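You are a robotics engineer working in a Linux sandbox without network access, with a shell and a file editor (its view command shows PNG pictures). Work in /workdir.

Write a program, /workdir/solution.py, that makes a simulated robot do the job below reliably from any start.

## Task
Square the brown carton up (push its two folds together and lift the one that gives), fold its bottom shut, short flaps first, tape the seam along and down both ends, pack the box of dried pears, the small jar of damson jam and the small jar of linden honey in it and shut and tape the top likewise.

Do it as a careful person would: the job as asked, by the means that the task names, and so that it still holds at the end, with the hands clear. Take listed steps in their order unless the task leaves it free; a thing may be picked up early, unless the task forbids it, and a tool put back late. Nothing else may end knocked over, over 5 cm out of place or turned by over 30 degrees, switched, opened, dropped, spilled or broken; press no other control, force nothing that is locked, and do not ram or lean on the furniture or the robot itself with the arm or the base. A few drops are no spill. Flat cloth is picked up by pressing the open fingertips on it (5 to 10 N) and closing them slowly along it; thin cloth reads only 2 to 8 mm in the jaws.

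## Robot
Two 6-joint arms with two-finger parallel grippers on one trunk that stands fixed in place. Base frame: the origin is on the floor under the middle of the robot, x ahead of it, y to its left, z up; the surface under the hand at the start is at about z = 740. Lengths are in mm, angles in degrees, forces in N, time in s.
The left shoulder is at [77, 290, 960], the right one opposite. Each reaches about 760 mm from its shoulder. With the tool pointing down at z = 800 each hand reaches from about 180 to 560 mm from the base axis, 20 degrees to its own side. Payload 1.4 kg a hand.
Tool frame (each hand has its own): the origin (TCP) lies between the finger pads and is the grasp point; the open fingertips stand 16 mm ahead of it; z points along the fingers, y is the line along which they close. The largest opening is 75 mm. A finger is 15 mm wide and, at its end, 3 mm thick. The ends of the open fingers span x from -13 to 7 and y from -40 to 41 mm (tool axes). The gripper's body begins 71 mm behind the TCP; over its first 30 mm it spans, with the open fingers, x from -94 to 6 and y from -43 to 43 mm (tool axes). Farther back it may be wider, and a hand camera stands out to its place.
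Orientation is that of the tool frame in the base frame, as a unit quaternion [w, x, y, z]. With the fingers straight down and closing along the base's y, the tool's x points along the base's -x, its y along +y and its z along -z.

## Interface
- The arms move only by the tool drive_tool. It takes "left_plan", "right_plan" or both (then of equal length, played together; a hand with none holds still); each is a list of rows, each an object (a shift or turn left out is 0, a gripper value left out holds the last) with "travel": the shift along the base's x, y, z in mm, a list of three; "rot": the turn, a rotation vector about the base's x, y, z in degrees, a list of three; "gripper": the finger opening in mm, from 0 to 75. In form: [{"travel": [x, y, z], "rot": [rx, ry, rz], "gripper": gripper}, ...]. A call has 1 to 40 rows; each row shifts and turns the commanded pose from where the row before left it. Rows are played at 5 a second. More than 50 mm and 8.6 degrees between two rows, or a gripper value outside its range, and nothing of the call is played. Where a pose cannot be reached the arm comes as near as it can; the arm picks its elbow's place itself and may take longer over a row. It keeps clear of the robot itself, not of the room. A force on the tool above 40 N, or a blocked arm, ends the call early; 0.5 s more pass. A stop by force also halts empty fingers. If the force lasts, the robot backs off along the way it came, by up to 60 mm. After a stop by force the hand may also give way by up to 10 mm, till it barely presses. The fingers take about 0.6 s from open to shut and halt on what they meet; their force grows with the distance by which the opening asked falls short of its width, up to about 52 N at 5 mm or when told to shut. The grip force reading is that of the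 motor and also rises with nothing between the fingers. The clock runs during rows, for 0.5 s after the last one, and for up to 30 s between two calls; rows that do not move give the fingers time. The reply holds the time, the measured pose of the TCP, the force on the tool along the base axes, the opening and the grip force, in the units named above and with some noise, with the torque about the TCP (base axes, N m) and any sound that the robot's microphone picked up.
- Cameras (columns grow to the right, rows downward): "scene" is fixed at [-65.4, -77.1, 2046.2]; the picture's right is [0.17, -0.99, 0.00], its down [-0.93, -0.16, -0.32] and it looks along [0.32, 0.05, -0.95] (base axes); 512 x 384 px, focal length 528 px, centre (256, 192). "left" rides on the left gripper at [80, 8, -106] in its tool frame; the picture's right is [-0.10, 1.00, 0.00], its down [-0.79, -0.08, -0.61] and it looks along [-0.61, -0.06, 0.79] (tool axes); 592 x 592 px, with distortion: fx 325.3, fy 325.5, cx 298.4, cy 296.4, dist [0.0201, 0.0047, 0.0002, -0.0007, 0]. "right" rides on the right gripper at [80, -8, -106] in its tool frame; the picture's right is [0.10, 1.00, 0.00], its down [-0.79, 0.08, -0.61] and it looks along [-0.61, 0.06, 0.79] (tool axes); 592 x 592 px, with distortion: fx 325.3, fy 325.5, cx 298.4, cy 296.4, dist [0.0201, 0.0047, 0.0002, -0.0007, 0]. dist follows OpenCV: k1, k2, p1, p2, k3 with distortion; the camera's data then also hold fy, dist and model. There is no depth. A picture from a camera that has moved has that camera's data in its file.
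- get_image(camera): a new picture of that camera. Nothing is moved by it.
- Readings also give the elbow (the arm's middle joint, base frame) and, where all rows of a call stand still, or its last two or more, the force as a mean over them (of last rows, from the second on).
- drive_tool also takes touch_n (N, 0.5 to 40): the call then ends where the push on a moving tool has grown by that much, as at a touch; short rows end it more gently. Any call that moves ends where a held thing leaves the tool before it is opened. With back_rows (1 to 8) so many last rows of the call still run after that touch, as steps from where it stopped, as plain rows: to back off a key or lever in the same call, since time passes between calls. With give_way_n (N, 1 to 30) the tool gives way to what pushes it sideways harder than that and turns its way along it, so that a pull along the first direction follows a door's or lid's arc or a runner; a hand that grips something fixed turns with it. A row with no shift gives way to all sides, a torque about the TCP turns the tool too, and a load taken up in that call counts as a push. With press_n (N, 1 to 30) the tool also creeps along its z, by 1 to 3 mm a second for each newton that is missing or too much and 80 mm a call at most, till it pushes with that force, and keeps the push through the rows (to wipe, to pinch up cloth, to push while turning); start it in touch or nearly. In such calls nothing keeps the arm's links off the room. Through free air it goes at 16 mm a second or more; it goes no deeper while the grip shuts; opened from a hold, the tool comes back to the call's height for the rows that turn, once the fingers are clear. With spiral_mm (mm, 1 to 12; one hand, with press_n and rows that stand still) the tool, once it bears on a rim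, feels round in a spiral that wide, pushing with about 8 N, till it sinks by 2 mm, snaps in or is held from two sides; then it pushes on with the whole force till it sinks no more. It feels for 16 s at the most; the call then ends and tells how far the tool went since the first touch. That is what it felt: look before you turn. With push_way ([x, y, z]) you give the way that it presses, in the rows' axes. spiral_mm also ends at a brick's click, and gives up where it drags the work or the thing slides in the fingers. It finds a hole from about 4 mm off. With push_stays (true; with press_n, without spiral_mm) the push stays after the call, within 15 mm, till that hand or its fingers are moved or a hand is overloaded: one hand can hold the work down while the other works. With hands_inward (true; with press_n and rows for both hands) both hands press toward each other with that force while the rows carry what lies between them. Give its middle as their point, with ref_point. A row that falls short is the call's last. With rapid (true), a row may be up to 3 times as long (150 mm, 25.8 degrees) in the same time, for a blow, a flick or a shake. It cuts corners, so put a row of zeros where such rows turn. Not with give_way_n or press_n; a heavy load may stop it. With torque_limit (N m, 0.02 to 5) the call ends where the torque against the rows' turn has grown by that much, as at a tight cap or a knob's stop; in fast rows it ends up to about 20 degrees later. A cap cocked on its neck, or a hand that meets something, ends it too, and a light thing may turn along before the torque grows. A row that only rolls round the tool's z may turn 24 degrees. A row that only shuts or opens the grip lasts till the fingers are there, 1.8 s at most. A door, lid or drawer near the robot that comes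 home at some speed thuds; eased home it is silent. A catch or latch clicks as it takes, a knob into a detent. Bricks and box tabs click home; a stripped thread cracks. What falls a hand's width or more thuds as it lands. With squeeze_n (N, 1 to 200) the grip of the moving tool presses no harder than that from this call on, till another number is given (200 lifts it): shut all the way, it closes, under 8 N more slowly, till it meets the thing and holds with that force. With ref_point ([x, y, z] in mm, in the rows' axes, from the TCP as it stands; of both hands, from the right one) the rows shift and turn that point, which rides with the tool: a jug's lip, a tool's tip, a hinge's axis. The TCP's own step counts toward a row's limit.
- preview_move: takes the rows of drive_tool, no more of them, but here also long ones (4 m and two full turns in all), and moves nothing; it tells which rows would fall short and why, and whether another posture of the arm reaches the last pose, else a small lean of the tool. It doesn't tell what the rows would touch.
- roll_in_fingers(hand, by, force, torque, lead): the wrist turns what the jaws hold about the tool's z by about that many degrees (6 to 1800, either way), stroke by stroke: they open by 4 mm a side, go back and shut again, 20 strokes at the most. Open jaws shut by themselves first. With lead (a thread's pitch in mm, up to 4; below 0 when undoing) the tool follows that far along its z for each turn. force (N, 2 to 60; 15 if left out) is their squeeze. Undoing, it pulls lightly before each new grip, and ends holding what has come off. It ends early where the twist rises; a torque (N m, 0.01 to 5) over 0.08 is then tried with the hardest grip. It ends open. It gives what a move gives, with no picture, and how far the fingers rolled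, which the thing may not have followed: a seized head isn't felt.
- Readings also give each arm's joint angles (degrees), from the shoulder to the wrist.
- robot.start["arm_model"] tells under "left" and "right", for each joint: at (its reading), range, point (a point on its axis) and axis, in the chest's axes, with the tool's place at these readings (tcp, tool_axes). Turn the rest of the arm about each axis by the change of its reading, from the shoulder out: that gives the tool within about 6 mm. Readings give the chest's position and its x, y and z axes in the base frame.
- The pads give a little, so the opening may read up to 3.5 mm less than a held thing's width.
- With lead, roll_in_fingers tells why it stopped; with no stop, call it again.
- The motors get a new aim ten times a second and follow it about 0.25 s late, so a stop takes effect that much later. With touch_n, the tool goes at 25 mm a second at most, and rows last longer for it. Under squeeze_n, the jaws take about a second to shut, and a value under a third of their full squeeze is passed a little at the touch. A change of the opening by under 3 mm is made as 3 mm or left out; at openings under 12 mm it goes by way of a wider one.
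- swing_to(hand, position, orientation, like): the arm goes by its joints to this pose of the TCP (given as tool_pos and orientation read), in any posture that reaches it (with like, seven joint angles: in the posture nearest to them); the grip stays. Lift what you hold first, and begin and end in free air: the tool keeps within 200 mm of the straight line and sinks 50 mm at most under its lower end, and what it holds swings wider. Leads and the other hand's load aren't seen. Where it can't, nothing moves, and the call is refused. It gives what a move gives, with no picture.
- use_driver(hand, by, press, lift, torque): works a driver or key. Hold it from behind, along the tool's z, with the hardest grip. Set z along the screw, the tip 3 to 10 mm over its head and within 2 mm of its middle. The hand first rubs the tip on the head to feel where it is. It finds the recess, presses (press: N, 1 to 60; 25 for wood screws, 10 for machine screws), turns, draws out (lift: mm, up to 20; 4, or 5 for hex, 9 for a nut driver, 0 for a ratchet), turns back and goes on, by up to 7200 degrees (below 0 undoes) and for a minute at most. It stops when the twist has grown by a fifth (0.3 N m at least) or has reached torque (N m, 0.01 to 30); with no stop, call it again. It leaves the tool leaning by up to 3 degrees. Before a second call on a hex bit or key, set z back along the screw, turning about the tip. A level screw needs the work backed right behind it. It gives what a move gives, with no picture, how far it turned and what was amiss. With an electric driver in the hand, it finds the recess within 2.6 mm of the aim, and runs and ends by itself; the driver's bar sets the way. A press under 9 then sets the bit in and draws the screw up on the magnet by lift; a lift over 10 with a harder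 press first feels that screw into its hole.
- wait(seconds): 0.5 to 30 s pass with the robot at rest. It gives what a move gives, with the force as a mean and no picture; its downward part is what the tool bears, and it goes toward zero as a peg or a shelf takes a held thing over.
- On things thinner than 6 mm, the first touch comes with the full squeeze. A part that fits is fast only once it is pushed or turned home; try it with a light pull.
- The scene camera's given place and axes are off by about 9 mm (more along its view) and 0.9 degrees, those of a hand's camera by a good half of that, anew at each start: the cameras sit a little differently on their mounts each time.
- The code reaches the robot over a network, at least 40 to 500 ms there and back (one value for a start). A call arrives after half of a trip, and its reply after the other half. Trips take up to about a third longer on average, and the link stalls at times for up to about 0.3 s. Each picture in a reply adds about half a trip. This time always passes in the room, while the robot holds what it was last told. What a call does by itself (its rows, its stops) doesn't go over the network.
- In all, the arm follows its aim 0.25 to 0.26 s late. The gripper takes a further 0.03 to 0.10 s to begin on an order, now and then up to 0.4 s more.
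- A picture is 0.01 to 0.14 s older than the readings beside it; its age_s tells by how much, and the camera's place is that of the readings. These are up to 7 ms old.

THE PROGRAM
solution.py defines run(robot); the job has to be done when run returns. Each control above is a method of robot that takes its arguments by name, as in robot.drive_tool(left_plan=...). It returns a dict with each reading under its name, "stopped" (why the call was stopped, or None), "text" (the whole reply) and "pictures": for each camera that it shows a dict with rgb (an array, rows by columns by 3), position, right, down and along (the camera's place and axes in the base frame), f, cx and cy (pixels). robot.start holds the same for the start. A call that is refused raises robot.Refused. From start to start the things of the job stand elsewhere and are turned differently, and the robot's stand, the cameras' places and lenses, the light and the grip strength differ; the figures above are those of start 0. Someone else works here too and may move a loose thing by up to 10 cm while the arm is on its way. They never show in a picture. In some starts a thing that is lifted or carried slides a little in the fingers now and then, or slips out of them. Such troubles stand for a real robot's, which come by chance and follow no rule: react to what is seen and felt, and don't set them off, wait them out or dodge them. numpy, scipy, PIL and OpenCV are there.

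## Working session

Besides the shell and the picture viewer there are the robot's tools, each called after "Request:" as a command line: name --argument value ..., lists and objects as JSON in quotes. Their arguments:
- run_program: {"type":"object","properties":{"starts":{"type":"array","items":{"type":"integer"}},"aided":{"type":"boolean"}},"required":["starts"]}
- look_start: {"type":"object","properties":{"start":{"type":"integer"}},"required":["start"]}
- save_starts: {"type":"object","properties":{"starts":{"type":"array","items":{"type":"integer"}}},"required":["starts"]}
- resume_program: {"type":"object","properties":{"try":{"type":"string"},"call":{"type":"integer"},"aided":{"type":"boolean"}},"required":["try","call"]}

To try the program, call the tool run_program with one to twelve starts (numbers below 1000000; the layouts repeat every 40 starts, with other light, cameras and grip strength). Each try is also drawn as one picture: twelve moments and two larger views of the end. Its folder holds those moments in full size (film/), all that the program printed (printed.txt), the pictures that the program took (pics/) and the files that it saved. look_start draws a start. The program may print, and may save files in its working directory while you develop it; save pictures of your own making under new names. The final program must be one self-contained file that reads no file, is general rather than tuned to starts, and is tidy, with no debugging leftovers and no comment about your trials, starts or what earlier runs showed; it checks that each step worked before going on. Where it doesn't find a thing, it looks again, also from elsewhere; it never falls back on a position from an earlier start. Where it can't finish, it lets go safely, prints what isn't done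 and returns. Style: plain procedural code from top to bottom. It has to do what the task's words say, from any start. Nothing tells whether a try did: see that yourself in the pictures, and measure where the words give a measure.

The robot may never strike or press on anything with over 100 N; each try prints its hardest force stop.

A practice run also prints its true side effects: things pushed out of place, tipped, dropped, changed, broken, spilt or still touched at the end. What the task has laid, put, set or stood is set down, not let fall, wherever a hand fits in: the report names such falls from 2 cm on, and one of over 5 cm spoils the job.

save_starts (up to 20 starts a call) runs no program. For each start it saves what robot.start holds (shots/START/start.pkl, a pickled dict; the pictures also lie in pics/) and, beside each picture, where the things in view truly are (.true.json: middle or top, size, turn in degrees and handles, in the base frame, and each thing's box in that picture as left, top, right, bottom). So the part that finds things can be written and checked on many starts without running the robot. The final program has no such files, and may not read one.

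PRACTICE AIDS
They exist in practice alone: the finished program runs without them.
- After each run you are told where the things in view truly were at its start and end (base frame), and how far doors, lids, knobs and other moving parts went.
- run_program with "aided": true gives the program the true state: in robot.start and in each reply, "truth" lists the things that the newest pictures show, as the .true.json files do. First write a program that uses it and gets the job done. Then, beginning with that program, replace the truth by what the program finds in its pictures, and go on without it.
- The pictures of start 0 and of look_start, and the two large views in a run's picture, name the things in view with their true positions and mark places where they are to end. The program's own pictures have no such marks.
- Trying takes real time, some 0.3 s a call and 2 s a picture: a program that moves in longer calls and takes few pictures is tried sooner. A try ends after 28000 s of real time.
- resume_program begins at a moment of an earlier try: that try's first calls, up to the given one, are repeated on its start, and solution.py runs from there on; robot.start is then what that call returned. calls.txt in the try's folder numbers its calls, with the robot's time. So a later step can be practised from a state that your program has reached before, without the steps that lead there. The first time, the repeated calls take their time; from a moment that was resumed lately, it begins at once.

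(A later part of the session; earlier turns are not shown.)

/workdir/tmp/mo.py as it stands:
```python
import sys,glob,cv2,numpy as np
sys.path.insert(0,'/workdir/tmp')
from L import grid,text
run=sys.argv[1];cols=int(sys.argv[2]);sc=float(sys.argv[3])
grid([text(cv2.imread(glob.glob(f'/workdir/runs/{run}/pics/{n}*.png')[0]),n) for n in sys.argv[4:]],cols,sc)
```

View /workdir/tmp/m.png

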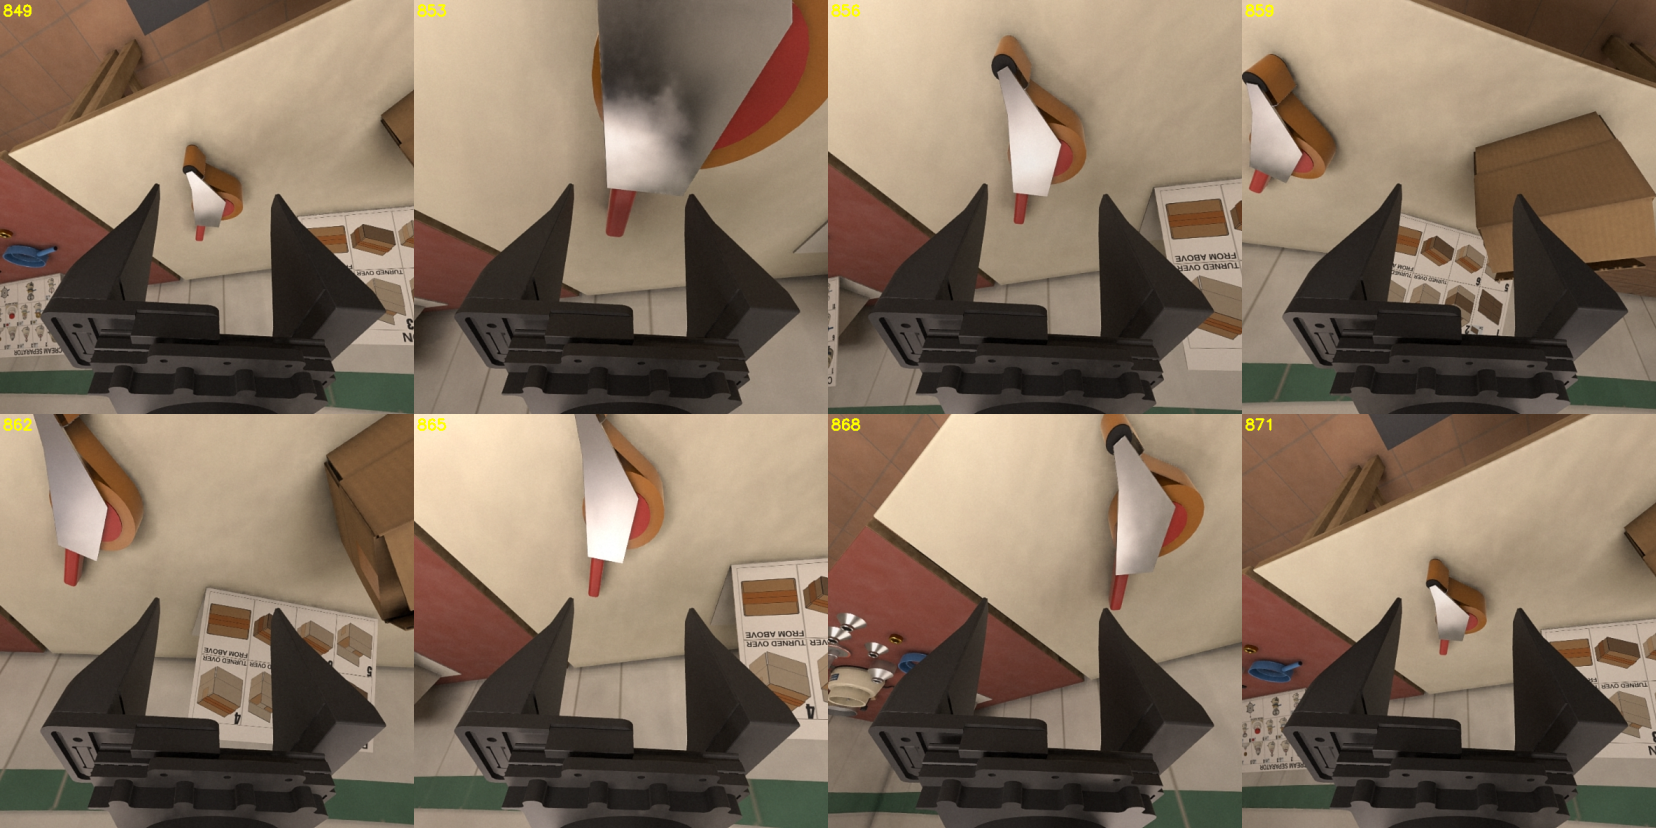

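```bash
cd /workdir; cat dev/c.py
```

```text
# ---------------------------------------------------------------- finding things

BOARD = 3.7
LID = [drum(22.5, 60, 72)]
TOPPLED = placed(LID + [drum(22, 4, 50)], vec(-66, 0, 27), turn(Y, 90))                # the lid and glass of a jar on its side
PEARS = [block((-50, 50), (-22.5, 22.5), (0, 60))]
BOX = "box of dried pears"
GOODS = {BOX: ("green", PEARS), "jar of damson jam": ("red", LID), "jar of linden honey": ("yellow", LID)}
ROLL = vec(38, 7.5, 0)                                                                # the middle of the tape gun's roll
GUN = [block((-153, -23), (-29, -7), (14, 44)), drum(38, 53, 54) + ROLL]             # its red handle and hub
OVERTURNED = [block((-153, -30), (7, 29), (5, 35))]                                   # the handle is all that shows then
PLATE = vec((-27, -33, 2), (-27, 27, 2), (78, 27, 2), (150, -45, 2), (135, -60, 2))
LIES = ((0, 0), (180, -4), (-90, -21), (-90, 47), (90, -6))                           # its roll and pitch: on a side, on an edge
ROOM = {"white": {}, "clear": TABLE + 130, "face": 1, "astray": {}}


def ramp(value, low, high):
    return np.clip((value - low) / (high - low), 0, 1)


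def hues(view):
    """For each pixel: red against green, green against blue, and brightness, as logarithms."""
    level = np.log(cv2.GaussianBlur(np.float32(view["rgb"]), (0, 0), 0.8) + 8)
    return np.dstack([level[..., 0] - level[..., 1], level[..., 1] - level[..., 2], level[..., 1]])


def sample(view, image, points):
    """An image's values at the pixels of some points, and which of these the view shows."""
    spots, depth = pixels(view, points)
    rows, columns = view["open"].shape
    c, r = np.int32(spots[..., 0].clip(0, columns - 1) + 0.5), np.int32(spots[..., 1].clip(0, rows - 1) + 0.5)
    return image[r, c], view["open"][r, c] & (depth > 30) & (c % (columns - 1) > 0) & (r % (rows - 1) > 0)


def table_grid(z):
    x, y = np.mgrid[140:800:4.0, -800:560:4.0]
    return np.dstack([x, y, np.full_like(x, z)])


def balance(views):
    """Note the hue of the bare table in each camera: the commonest one that comes with the card's, a known step browner."""
    for camera in {view["camera"] for view in views}:
        samples = [sample(view, hues(view), table_grid(TABLE)[55:110, 80:280]) for view in views if view["camera"] == camera]
        seen = np.vstack([values[shown & (values[..., 2] < 5.5)] for values, shown in samples])
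        counts = cv2.GaussianBlur(np.histogram2d(seen[:, 0], seen[:, 1], 100, [(-0.3, 0.7)] * 2)[0], (0, 0), 1.5)
        pairs = counts[:-17, :-19] * (counts[17:, 19:] + 1)
        hue = vec(*np.unravel_index(pairs.argmax(), pairs.shape)) / 100 - 0.295
        ROOM["white"][camera] = np.median(seen[np.hypot(*(seen[:, :2] - hue).T) < 0.06], axis=0)


def with_glare(view, sure):
    """A colour's map with the burnt-out pixels that its small patches curve round, as on a shiny lid."""
    discs = np.zeros(sure.shape, np.uint8)
    for patch in cv2.findContours(np.uint8(sure > 0.5), cv2.RETR_EXTERNAL, cv2.CHAIN_APPROX_SIMPLE)[0]:
        (c, r), radius = cv2.minEnclosingCircle(patch)
        if radius < 70 and cv2.contourArea(patch) > 0.25 * radius ** 2:
            cv2.circle(discs, (round(c), round(r)), round(radius), 1, -1)
    return np.maximum(sure, discs * (view["rgb"][..., :2].min(2) > 235))


def tint(view, colour):
    """How surely each pixel has a colour, from 0 to 1."""
    a, b, light = np.moveaxis(hues(view) - ROOM["white"][view["camera"]], 2, 0)
    if colour == "card":
        return ramp(a + b, 0.14, 0.28) * ramp(a, 0.03, 0.09) * ramp(a - b, 0.35, 0.2)
    if colour == "green":
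        return ramp(b - a, 0.15, 0.3) * ramp(-a - 0.15 * b, -0.02, 0.03)
    if colour == "red":
        return ramp(a - b, 0.15, 0.45)
    if colour == "yellow":
        warm = np.maximum(ramp(a + 0.15 * b, -0.02, 0.03), view["rgb"][..., 0] > 245)
        return with_glare(view, ramp(b - 2 * a, 0.04, 0.17) * ramp(b, 0.12, 0.28) * warm)
    return ramp(np.hypot(a, b), 0.22, 0.14) * ramp(light, -1.0, -0.7)


def plan_view(views, colour, z):
    """A map of the level z: above 0 where the views agree that it has the colour, below 0 where they deny it."""
    grid, votes, count = table_grid(z), 0, 0.5
    for view in views:
        values, shown = sample(view, tint(view, colour), grid)
        votes, count = votes + shown * (2 * values - 1), count + shown
    return np.float32(votes / count)


def on_table(solids, pose):
    return placed(solids, vec(pose[0], pose[1], TABLE), turn(UP, pose[2]))


def spot_of(pose, offset=(0, 0, 0)):
    """A point given in the axes of a thing that lies at a pose (x, y, turn) on the table."""
    return vec(pose[0], pose[1], TABLE) + turn(UP, pose[2]) @ offset


def search(views, colour, solids, turns, allowed):
    """The rough pose on the table where these solids of a colour fit best; `allowed` picks among places."""
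    votes = plan_view(views, colour, TABLE + max(solid[:, 2].max() for solid in solids) - 4)
    grid, best = table_grid(TABLE), []
    for angle in turns:
        stamp = np.zeros((121, 121), np.float32)
        for solid in placed(solids, 0, turn(UP, angle)):
            cv2.fillConvexPoly(stamp, cv2.convexHull(np.int32(solid[:, 1::-1] * 4 + 960)), 1, shift=4)
        ring = cv2.dilate(stamp, np.ones((15, 15))) - cv2.dilate(stamp, np.ones((7, 7)))
        score = cv2.filter2D(votes, -1, stamp / stamp.sum()) - cv2.filter2D(votes.clip(0), -1, ring / ring.sum())
        score[~allowed(grid)] = -9
        best.append((score.max(), *grid.reshape(-1, 3)[score.argmax(), :2], angle))
    return vec(*max(best)[1:])


def standing_out(sure, shown, size):
    """Three layers: how far each pixel's colour stands out from those round it, how sure that colour is, and what is shown."""
    sure, shown = np.float32(sure), np.float32(shown)
    around = cv2.blur(sure * shown, (size, size)) / (cv2.blur(shown, (size, size)) + 1e-3)
    return np.dstack([(sure - 0.15 - 0.7 * around) * shown, sure * shown, shown])


def climb(score, x, steps, scales):
    """The numbers near x that score best; those with a step of 0 stay as they are."""
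    ways = np.diag(steps)[np.flatnonzero(steps)]
    for scale in scales:
        simplex = scale * np.eye(len(ways) + 1, len(ways), -1)
        x = x + minimize(lambda y: -score(x + y @ ways), simplex[0], method="Nelder-Mead",
                         options={"initial_simplex": simplex, "xatol": 0.05, "fatol": np.inf, "maxfev": 400}).x @ ways
    return x


def fit(views, colour, shape, guess, steps):
    """Vary a shape's numbers until its outline covers a colour best; gives them and the share of it with that colour."""
    def cover(x):
        solids, total = shape(x), np.zeros(3)
        for view, corner, layers in crops:
            mask = outline(view, solids, corner, layers.shape[:2])
            total += np.array(cv2.mean(layers, mask)[:3]) * cv2.countNonZero(mask)
        return total

    crops, reach = [], (np.vstack(shape(vec(*guess)))[:, None] + block((-50, 50), (-50, 50), (-10, 30))).reshape(-1, 3)
    for view in views:
        c, r, width, height = cv2.boundingRect(outline(view, [reach]))
        if width > 10 and height > 10:
            crops.append((view, (c, r), standing_out(*(image[r:r + height, c:c + width] for image in (tint(view, colour), view["open"])), 25)))
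    x = climb(lambda y: cover(y)[0], vec(*guess), steps, (1.5, -1, 0.5))
    best = cover(x)
    return x, best[1] / (best[2] + 30)


def carton_solids(corner=90, upper=(0, 0, 0, 0), lower=(0, 0, 0, 0)):
    """The carton's walls and flaps round its middle, x along the seam and z through the tube.

    `corner` is the angle between the walls; the flaps' angles go round from the long one at -y."""
    lean = 70 * turn(UP, corner) @ X
    corners, solids = [-100 * X - lean, 100 * X - lean, 100 * X + lean, -100 * X + lean], []
    for i in range(4):
        a, b, half = corners[i], corners[(i + 1) % 4], (50.5, 46.5)[i % 2]
        along = unit(b - a)
        out = vec(along[1], -along[0], 0)
        solids.append(a + block((0, length(b - a)), (0, BOARD), (-half, half)) @ [along, out, UP])
        for end, angle in ((UP, np.radians(upper[i])), (-UP, np.radians(lower[i]))):
            axes = [along, out * np.cos(angle) + end * np.sin(angle), end * np.cos(angle) - out * np.sin(angle)]
            solids.append(a + half * end + block((2, length(b - a) - 2), (0, BOARD), (0, 70)) @ axes)
    return solids


def lying_solids(corner):
    """The open tube on a long wall, round the middle of that wall's underside."""
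    R = turn(X, 90)
    return placed(carton_solids(corner), R @ turn(UP, corner) @ X * 70 + BOARD * UP, R)


FLAT = placed(lying_solids(2), -70 * X, np.eye(3))


def near(point, distance):
    return lambda grid: np.hypot(grid[..., 0] - point[0], grid[..., 1] - point[1]) < distance


def inside_table(points, rim):
    x, y = points[..., 0], points[..., 1]
    return (x > ROOM["near"] + rim) & (y > ROOM["right"] + rim) & (y < ROOM["left"] - rim)


def against_table(view):
    """The view without the pixels that look past the table at the floor, which may be as brown as the card."""
    sights = np.dstack([(np.indices(view["open"].shape[::-1]).T - view["centre"]) / view["f"], view["open"] * 0 + 1]) @ view["axes"].T
    ends = view["place"] + sights * (TABLE - view["place"][2]) / sights[..., 2:].clip(-9, -0.05)
    return dict(view, open=view["open"] & (inside_table(ends, 4) | (sights[..., 2] > -0.4)))


def find_flat(views):
    """The pose of the flat carton; its x leads from the end with the short wall on top to that with the long one."""
    views = [against_table(view) for view in views]
    guess = search(views, "card", FLAT, range(0, 180, 5), lambda grid: inside_table(grid, 30))
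    pose, share = fit(views, "card", lambda x: on_table(FLAT, x), guess, (6, 6, 2))
    if share < 0.8:
        return None
    slits = []
    for end in (-1, 1):
        strip = block(30 * end + np.arange(-12, 13), np.r_[-110:-55:4, 58:112:4], (11,))
        light = [sample(view, hues(view)[..., 2], on_table([strip], pose)[0].reshape(25, -1, 3)) for view in views]
        slits.append(np.hstack([(values - values.mean(0))[:, shown.all(0)] for values, shown in light] + [np.zeros((25, 1))]).mean(1).min())
    return vec(pose[0], pose[1], wrap(pose[2] + (0 if slits[0] < slits[1] else 180)))


def fit_gun(views, guess):
    pose, share = fit(views, "red", lambda x: on_table(GUN if ROOM["face"] > 0 else OVERTURNED, x), guess, (5, 5, 3))
    return vec(pose[0], pose[1], wrap(pose[2])) if share > 0.6 else None


def find_gun(views, allowed=None):
    """The pose of the lying gun: where its colour is best matched, else where it was last seen if it is seen there."""
    views, seen = [against_table(view) for view in views], None
    if ROOM["face"] > 0:
        seen = fit_gun(views, search(views, "red", GUN, range(0, 360, 6), allowed or (lambda grid: inside_table(grid, 40))))
    return fit_gun(views, ROOM["gun"]) if seen is None and ROOM.get("gun") is not None else seen


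def find_fallen_gun(views):
    """The pose of the gun that may lie on either side or on an edge; notes where its hub faces and where its parts are."""
    def match(pose, parts, hub_side):
        handle, roll, plate, *hubs = on_table(parts, pose)
        total = np.zeros(3)
        for view, (red, orange) in zip(views, images):
            behind = int((view["place"] - plate[0]) @ turn(UP, pose[2]) @ hub_side < 0)
            hub, tape, cover = outline(view, [hubs[behind]]), outline(view, [roll]), outline(view, [plate] * behind)
            for image, mask in ((red, hub | outline(view, [handle]) & ~tape), (orange, tape & ~hub)):
                total += np.array(cv2.mean(image, mask & ~cover)[:3]) * cv2.countNonZero(mask & ~cover)
        return total

    views, found = [against_table(view) for view in views], []
    images = [[standing_out(tint(view, colour), view["open"], size) for colour, size in (("red", 61), ("card", 121))] for view in views]
    grid = table_grid(TABLE)[::3, :180:3]
    grid = grid[grid[..., 0] < min(ROOM["back"] + 70, 720)][:, None]
    for roll, pitch in LIES:
        R = turn(Y, pitch) @ turn(X, roll)
        parts = [(part - 29 * UP) @ R.T for part in (GUN[0], drum(55, 4, 54) + ROLL, PLATE, GUN[1], GUN[1] - 50 * UP,
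                                                     block(range(-143, -30, 15), (-18,), (29,)), drum(46, 29, 29)[::10] + ROLL)]
        parts = [part - np.vstack(parts)[:, 2].min() * UP for part in parts]
        scores = np.zeros((36, len(grid)))
        for i, (view, pair), k in itertools.product(range(36), zip(views, images), (0, 1)):
            values, shown = sample(view, pair[k][..., 0], grid + parts[5 + k] @ turn(UP, -10 * i))
            scores[i] += (values * shown).sum(1)
        for i in np.argsort(-scores.max(1))[:3]:
            guess = vec(*grid[scores[i].argmax(), 0, :2], 10 * i)
            pose = climb(lambda x: match(x, parts[:5], R @ UP)[0], guess, (8, 8, 5), (1,))
            found.append((*match(pose, parts[:5], R @ UP), pose, (R @ UP, parts[1].mean(0), parts[5][2], np.vstack(parts))))
    dbg_gun(found)
    _, matched, area, pose, lie = max(found, key=lambda option: option[0])
    if matched < 0.55 * area + 2000:
        return None
    ROOM.update(lie=lie, face=round(lie[0][2]))
    return vec(*pose[:2], wrap(pose[2]))


def beside_gun(grid):
    """The places on the table that the gun does not take up."""
    return inside_table(grid, 0) & ~near(spot_of(ROOM["gun"], 30 * X), 80)(grid) & ~near(spot_of(ROOM["gun"], -90 * X), 80)(grid)


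def find_good(views, name, allowed=None):
    """The pose of one of the things to be packed, anywhere on the table unless `allowed` says where."""
    colour, solids = GOODS[name]
    turns = range(0, 180, 10) if solids is PEARS else (0,)
    guess = search(views, colour, solids, turns, lambda grid: beside_gun(grid) & (allowed(grid) if allowed else True))
    pose, share = fit(views, colour, lambda x: on_table(solids, x), guess, (5, 5, 5 if solids is PEARS else 0))
    return pose if share > 0.42 else None


def fit_toppled(views, name, guess):
    return fit(views, GOODS[name][0], lambda x: on_table(TOPPLED[:1], x), guess, (5, 5, 12))


def find_toppled(views, name, allowed):
    """The pose of a jar's lid if it fits better on edge than on top; the glass is on the side that shows more detail."""
    def match(solids, pose):
        return sum((sure - 0.4)[outline(view, on_table(solids, pose)) > 0].sum() for view, sure in zip(views, tints))

    def detail(pose):
        masks = [outline(view, on_table(TOPPLED[1:], pose)) & ~outline(view, on_table(TOPPLED[:1], pose)) & view["open"] for view in views]
        return sum(cv2.mean(np.hypot(*np.gradient(hues(view)[..., 2])).clip(0, 0.05), mask)[0] for view, mask in zip(views, masks))

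    grid, tints = table_grid(TABLE + 27), [tint(view, GOODS[name][0]) * view["open"] for view in views]
    spots = grid[beside_gun(grid) & allowed(grid)]
    x, y, _ = spots[np.argmax(sum(np.prod(sample(view, cv2.blur(sure, (31, 31)), spots), axis=0).clip(0) ** 0.5 for view, sure in zip(views, tints)))]
    pose, share = max((fit_toppled(views, name, (x, y, angle)) for angle in (0, 60, 120)), key=lambda found: match(TOPPLED[:1], found[0]))
    standing = find_good(views, name, allowed)
    dbg_toppled(name,pose,share,detail(pose),detail(pose+180*UP),match(TOPPLED[:1], pose),standing is not None and match(LID, standing))
    if share < 0.25 or standing is not None and match(LID, standing) > match(TOPPLED[:1], pose):
        return None
    return max(pose, pose + 180 * UP, key=detail)


def find_edges(views, points):
    """Note the table's near and side edges, and how far ahead the foot of what stands at its back begins."""
    bare, grid = plan_view(views, "table", TABLE) > 0, table_grid(TABLE)
    first = max([0, *np.flatnonzero(bare[:70, 75:275].mean(1) < 0.12) + 1])
    ROOM["near"] = grid[first, 0, 0]
    beyond = grid[0, bare[first:].sum(0) < 8, 1]
    ROOM["left"], ROOM["right"] = min([*beyond[beyond > 250], 500.0]), max([*beyond[beyond < -450], -800.0])
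    x, y, z = points.T
    tall = (x > 480) & (np.abs(y + 100) < 400) & (z > TABLE + 90) & (z < TABLE + 280)
    ROOM["back"] = np.percentile((x - 0.65 * (z - TABLE))[tall], 10) if tall.sum() > 10 else 700.0


def find_lying(views, guess, corner):
    """The pose of the tube that lies on a long wall, and the angle between its walls."""
    views = [against_table(view) for view in views]
    fits = [fit(views, "card", lambda x: on_table(lying_solids(x[3]), x), (*guess, start), (8, 8, 3, 6)) for start in corner]
    x, share = max(fits, key=lambda found: found[1])
    dbg_fit('lying',x,share)
    return (x[:3], x[3]) if share > 0.8 else None


def standing_solids(flaps, upright, corner=90):
    """The carton on its shut bottom, or bottom up on the edges of its open top flaps."""
    return placed(carton_solids(corner, flaps, (90 * upright,) * 4), (54.2 if upright else 120.5) * UP, np.eye(3))


def find_standing(views, guess, flaps, upright):
    """The pose of the standing carton, from guesses of it and of its upper flaps' angles; packed goods hide some card."""
    def shape(x):
        return on_table(standing_solids(x[4:].clip(-40, 90), upright, x[3]), x)

    views, shear = [against_table(view) for view in views], 0 if upright else 4
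    least = 0.85 - 0.08 * min(2, sum(("carried", name) in ROOM for name in GOODS))
    best, pose = least, None
    for aside in (0, -50, 50):
        x = (*guess[:2], guess[2] + aside, 90, *flaps)
        for steps in ((12, 12, 5, shear, 0, 0, 0, 0), (0, 0, 0, 0, 10, 10, 10, 10), (3, 3, 2, shear, 0, 0, 0, 0)):
            x, share = fit(views, "card", shape, x, steps)
        dbg_fit('standing',x,share)
        if 66 < x[3] < 100 and share > best + 0.03 * (aside != 0):
            best, pose = share, x[:3]
        if best > 0.9:
            break
    return pose


def find_tumbled(views, guess):
    """The pose of the carton with one end taped shut, and how many quarter turns toward the robot would set it upright."""
    def shape(x):
        return on_table([block((-103.5, 103.5), (-x[3] / 2, x[3] / 2), (0, 322 - x[3]))], x)

    x, share = fit([against_table(view) for view in views], "card", shape, (*guess, 161), (12, 12, 5, 12))
    dbg_fit('tumbled',x,share)
    if share < 0.85:
        return None
    if x[3] < 163:
        return x[:3], 2 if tape_seen(views, x, vec(0, 0, 175), Y).sum() > 4 else 0
    return x[:3], 1 if tape_seen(views, x, vec(0, -87, 73), UP).sum() > 4 else -1


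def flap_angles(views, pose, hinge):
    """How far the right and the left long flap are folded in: the angles at which their rims lie on edges in the views."""
    angles = np.arange(-20, 93, 2)
    rim = np.vstack([block(range(-90, 91, 10), (2,), (70,)), block((-98, 98), (2,), range(30, 70, 8))])
    rims = np.array([on_table([rim * (1, side, 1) @ turn(X, -side * angle) + (0, 70 * side, hinge) for angle in angles], pose) for side in (-1, 1)])
    score = 0
    for view in views:
        edges = cv2.dilate(np.hypot(*np.gradient(hues(view)[..., 2])), np.ones((3, 3)))
        values, shown = sample(view, ramp(edges, 0.015, 0.05), rims)
        score = score + np.where(shown, values, 0.3).mean(2)
    return angles[cv2.blur(score, (3, 1)).argmax(1)]


def find_held_gun(view, gun):
    """The foot and the axes of the gun in the right hand's axes, from a guess of them; None if it is not there."""
    arm = ARM["right"]

    def held(x):
        return vec(x[0], x[1], 0) + turn(UP, x[2]) @ gun[0], turn(UP, x[2]) @ gun[1]

    x, share = fit([view], "red", lambda x: placed(placed(GUN, *held(x)), arm["p"], arm["R"]), np.zeros(3), (4, 1, 1))
    return held(x) if share > 0.8 else None


def tape_seen(views, pose, middle, across):
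    """For each of eight stretches of a seam, whether a view shows it more orange or shinier than the card on both sides."""
    points = on_table([middle + block(range(-88, 89, 25), (-45, -12, 12, 45), (0,)) @ [X, across, UP]], pose)[0].reshape(8, 4, 3)
    samples = [sample(view, hues(view) @ (3, 1, 2), points) for view in views]
    return np.any([(warmth @ (-0.5, 0.5, 0.5, -0.5) > 0.27) & (warmth[:, 1:3].max(1) > warmth[:, ::3].max(1) + 0.15) & shown.all(1)
                   for warmth, shown in samples], axis=0)


def find_roller(before, after, point, axes):
    """How far beside and above a point the gun's roller has come into a view along the seam; None if it has not."""
    offsets = block((0,), range(-70, 71), range(-50, 51)).reshape(141, 101, 3) @ axes.T
    change, shown = sample(after, np.abs(hues(after) - hues(before))[..., :2].sum(2), point + offsets)
    stamp = np.full((71, 45), -0.5, np.float32)
    stamp[10:-10, 10:] = 1
    score = cv2.filter2D(np.float32(shown * (2 * ramp(change, 0.12, 0.3) - 1)), -1, stamp / stamp.clip(0).sum())[30:-30, 25:-25]
    return offsets[30:-30, 25:-25].reshape(-1, 3)[score.argmax()] if score.max() > 0.4 else None
```

```bash
cd /workdir; python3 tmp/mo.py 130_start329 4 0.7 961 964 967 971 974 977 980 983 986 990 995 998; cat dev/dbg.py
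```

```text
import os,time,pickle,sys,traceback,builtins
np.set_printoptions(precision=1,suppress=True,linewidth=170)
TR={};DRY=False;SHOTS=[]
class Spy:
    def __init__(s,robot):
        s.r=robot;s.start=robot.start;s.Refused=robot.Refused;s.n=0;s.t=0;s.log=[];s.k=0;s.rooms={}
        s.upd(robot.start)
    def upd(s,r):
        if 'truth' in r:
            for t in TR.values(): t['old']=True
            for t in r['truth']: TR[t['name'].replace('brown carton ','')]=dict(t)
    def __getattr__(s,name):
        def f(**kw):
            r=getattr(s.r,name)(**kw);s.n+=1;s.upd(r)
            if 'time_s' in r:
                s.t=r['time_s']
                extra=[l for l in r['text'].split('\n') if not l.startswith(('left_','right_','chest','time_s','truth','stops so far')) and 'joints allow' not in l]
                if extra and not DRY: print('   !',s.n,' | '.join(extra)[:260])
            s.log.append((s.n,name,{k:v for k,v in r.items() if k!='pictures'},{h:dict(ARM[h]) for h in ARM}));s.rooms[s.n]={k:v for k,v in ROOM.items() if k!='views'}
            return r
        return f
def tr():
    o=[]
    for n,t in TR.items():
        if t.get('old'): continue
        if n=='brown carton': o.insert(0,'C%s y%d t%s'%([int(x) for x in t['centre']],t['yaw'],t.get('tilt')))
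        elif 'now' in t: o+=[''.join(w[0] for w in n.replace('back','K').split()[:2])+'%d'%t['now']]*(abs(t['now'])>2.5 and n not in('back wall','right wall') and not('bottom' in n and TR.get('brown carton',{'centre':[0,0,999]})['centre'][2]<800 and t['now']>88))
    return ' '.join(sorted([x for x in o if x[2:]!='0'],key=lambda s:(s[0]!='C',s[1],s[0])))
_take=take
def take(robot,camera):
    v=_take(robot,camera)
    if not DRY:
        d={k:x for k,x in v.items() if not(isinstance(x,np.ndarray) and x.size>100) and k!='maps'}
        d.update(png=cv2.imencode('.png',v['rgb'])[1],openp=np.packbits(v['open']),n=robot.n,truth={k:dict(t) for k,t in TR.items()},arm={h:dict(ARM[h]) for h in ARM},by=[f.name for f in traceback.extract_stack()][-6:-1])
        SHOTS.append(d)
    return v
def snap(robot,label,cams=('scene',)):
    for c in cams:
        g=take(robot,c);robot.k+=1
        cv2.imwrite('s%02d_%s_%s.png'%(robot.k,label,c[0]),g['rgb'][:,:,::-1])
    print(robot.n,label,tr())
def st(h):
    a=ARM[h];g=a['goal'];f=lambda v:','.join('%d'%round(x) for x in v);return '%s e%s F%s g%.0f'%(h[0].upper(),f(where(h,g['spot'])-g['p']-g['R']@g['spot']),f(a['force']),a['gap'])
KEEP=['ARM','TR','ROOM']
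def mark(robot,name,**kw):
    pause(robot,0.5);kw['t']=robot.t
    pickle.dump(({k:globals()[k] for k in KEEP if k in globals()},kw,robot.n),open('mark_%s.pkl'%name,'wb'));print('MARK',name,'call',robot.n,'t=%d'%robot.t,tr())
def restore(robot,path):
    g,kw,robot.n=pickle.load(open('/workdir/runs/'+path,'rb'))
    for k in g: globals()[k].update(g[k])
    for h in ARM: ARM[h].setdefault('adrift',True)
    if not DRY and 'time_s' in robot.start: note(robot.start)
    return kw
def print(*a):
    t=' '.join(str(x) for x in a)
    if DRY: builtins.print(t)
    else: open('out.txt','a').write(t+'\n')
_run=globals().get('run')
def run(robot):
    robot=Spy(robot);ROBOT[:]=[robot]
    if 'time_s' in robot.start:
        note(robot.start)
        for h in ARM: ARM[h].update(aim=ARM[h]["read"],goal=at(where(h),ARM[h]["R"]))
    try: main(robot)
    except Exception: print(' '.join('%s line %d'%(f.name,f.lineno) for f in traceback.extract_tb(sys.exc_info()[2])),repr(sys.exc_info()[1]))
    print('END call',robot.n,'t=%d'%robot.t,'cpu=%d'%time.process_time())
    pickle.dump(robot.rooms,open('rooms.pkl','wb'));pickle.dump(robot.log,open('log.pkl','wb'));pickle.dump(SHOTS,open('shots.pkl','wb'))
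def standing(sign=1):
    t=TR['brown carton'];W=turn(UP,t['yaw']);c=vec(*t['centre'])+sign*72*W[:,1];c[2]=0;return [c,W]
def resumed(robot):
    """find the mark that fits a resumed start"""
    import glob
    if DRY:
        f=sorted(glob.glob('/workdir/runs/*/mark_%s.pkl'%os.environ.get('M','*')),key=os.path.getmtime)[-1];kw=restore(robot,f[14:]);kw['name']=f.split('mark_')[1].split('.')[0]
        globals().update(find_standing=lambda v,g,f,u:(g,90,f),find_gun=lambda v,a=None:ROOM['gun'],find_good=lambda v,n,a=None:ROOM[n],settle=lambda *a:None,check_gun=lambda r:None,grip=lambda r,h,o,s=200:o or(21 if s==200 else 44));return kw
    if robot.start.get('time_s',1)==0: return None
    for f in sorted(glob.glob('/workdir/runs/*/mark_*.pkl'),key=os.path.getmtime)[::-1]:
        g,kw,n=pickle.load(open(f,'rb'))
        if 'ROOM' in g and all(length(g['ARM'][h]['read'][0]-robot.start[h+'_tool_pos'])<0.45 for h in ARM) and abs(kw.get('t',robot.start['time_s'])-robot.start['time_s'])<0.45:
            kw=restore(robot,f[14:]);kw['name']=f.split('mark_')[1].split('.')[0];print('resumed',f[14:]);return kw
    raise Exception('no mark')
def dbg(*a): print(ROBOT[0].n,*a,st('left'),st('right'),tr())
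ROBOT=[]
def tpose():
    t=TR['brown carton'];up=t['tilt']>45 and t['centre'][2]<830
    ws=[vec(*TR[n]['centre']) for n in('brown carton','back wall')];c=(ws[0]+ws[1])/2
    return vec(c[0],c[1],wrap(bearing(ws[1]-ws[0]),180)-90)
def true_standing(T):
    a,b=vec(*T['brown carton']['centre']),vec(*T['back wall']['centre']);c=(a+b)/2;up=c[2]<830;k='top' if up else 'bottom'
    yaw=wrap(T['brown carton']['yaw']+70,180)-70;W=turn(UP,yaw)
    fl=[0]*4
    for n in('front','right','back','left'):
        t=T.get(f'{n} {k} flap')
        if t:
            s,m,_=W.T@(vec(*t['centre'])-c);i=(2 if m>0 else 0) if n in('front','back') else (1 if s>0 else 3);fl[i]=t['now']
    return vec(c[0],c[1],yaw),(bearing(b-a)-yaw)%180,vec(*fl),up
def gunerr(pose=None,hinge=0):
    if 'red tape gun' not in TR: return ''
    t=TR['red tape gun'];a=ARM['right']
    if pose is not None:
        p=true_standing(TR)[0];W=turn(UP,p[2]);c,h=(W.T@(vec(*x)-spot_of(p,hinge*UP)) for x in(t['centre'],t['handles'][0]));d=c-h
        return 'read %s true %s'%((turn(UP,-pose[2])@(where('right',ROOM['held'][0]+ROOM['held'][1]@ROLLER)-spot_of(pose,hinge*UP))).round(),(c+turn(Y,11-bearing(d[::2]))@vec(141.5,d[1]*1.52,-50.5)).round() if not t.get('old') else '-')
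    if t.get('old'): return '-'
    c,h=(a['R'].T@(vec(*p)-a['p']) for p in(t['centre'],t['handles'][0]));return (c+(c-h)*141.5/93)[::2]
```

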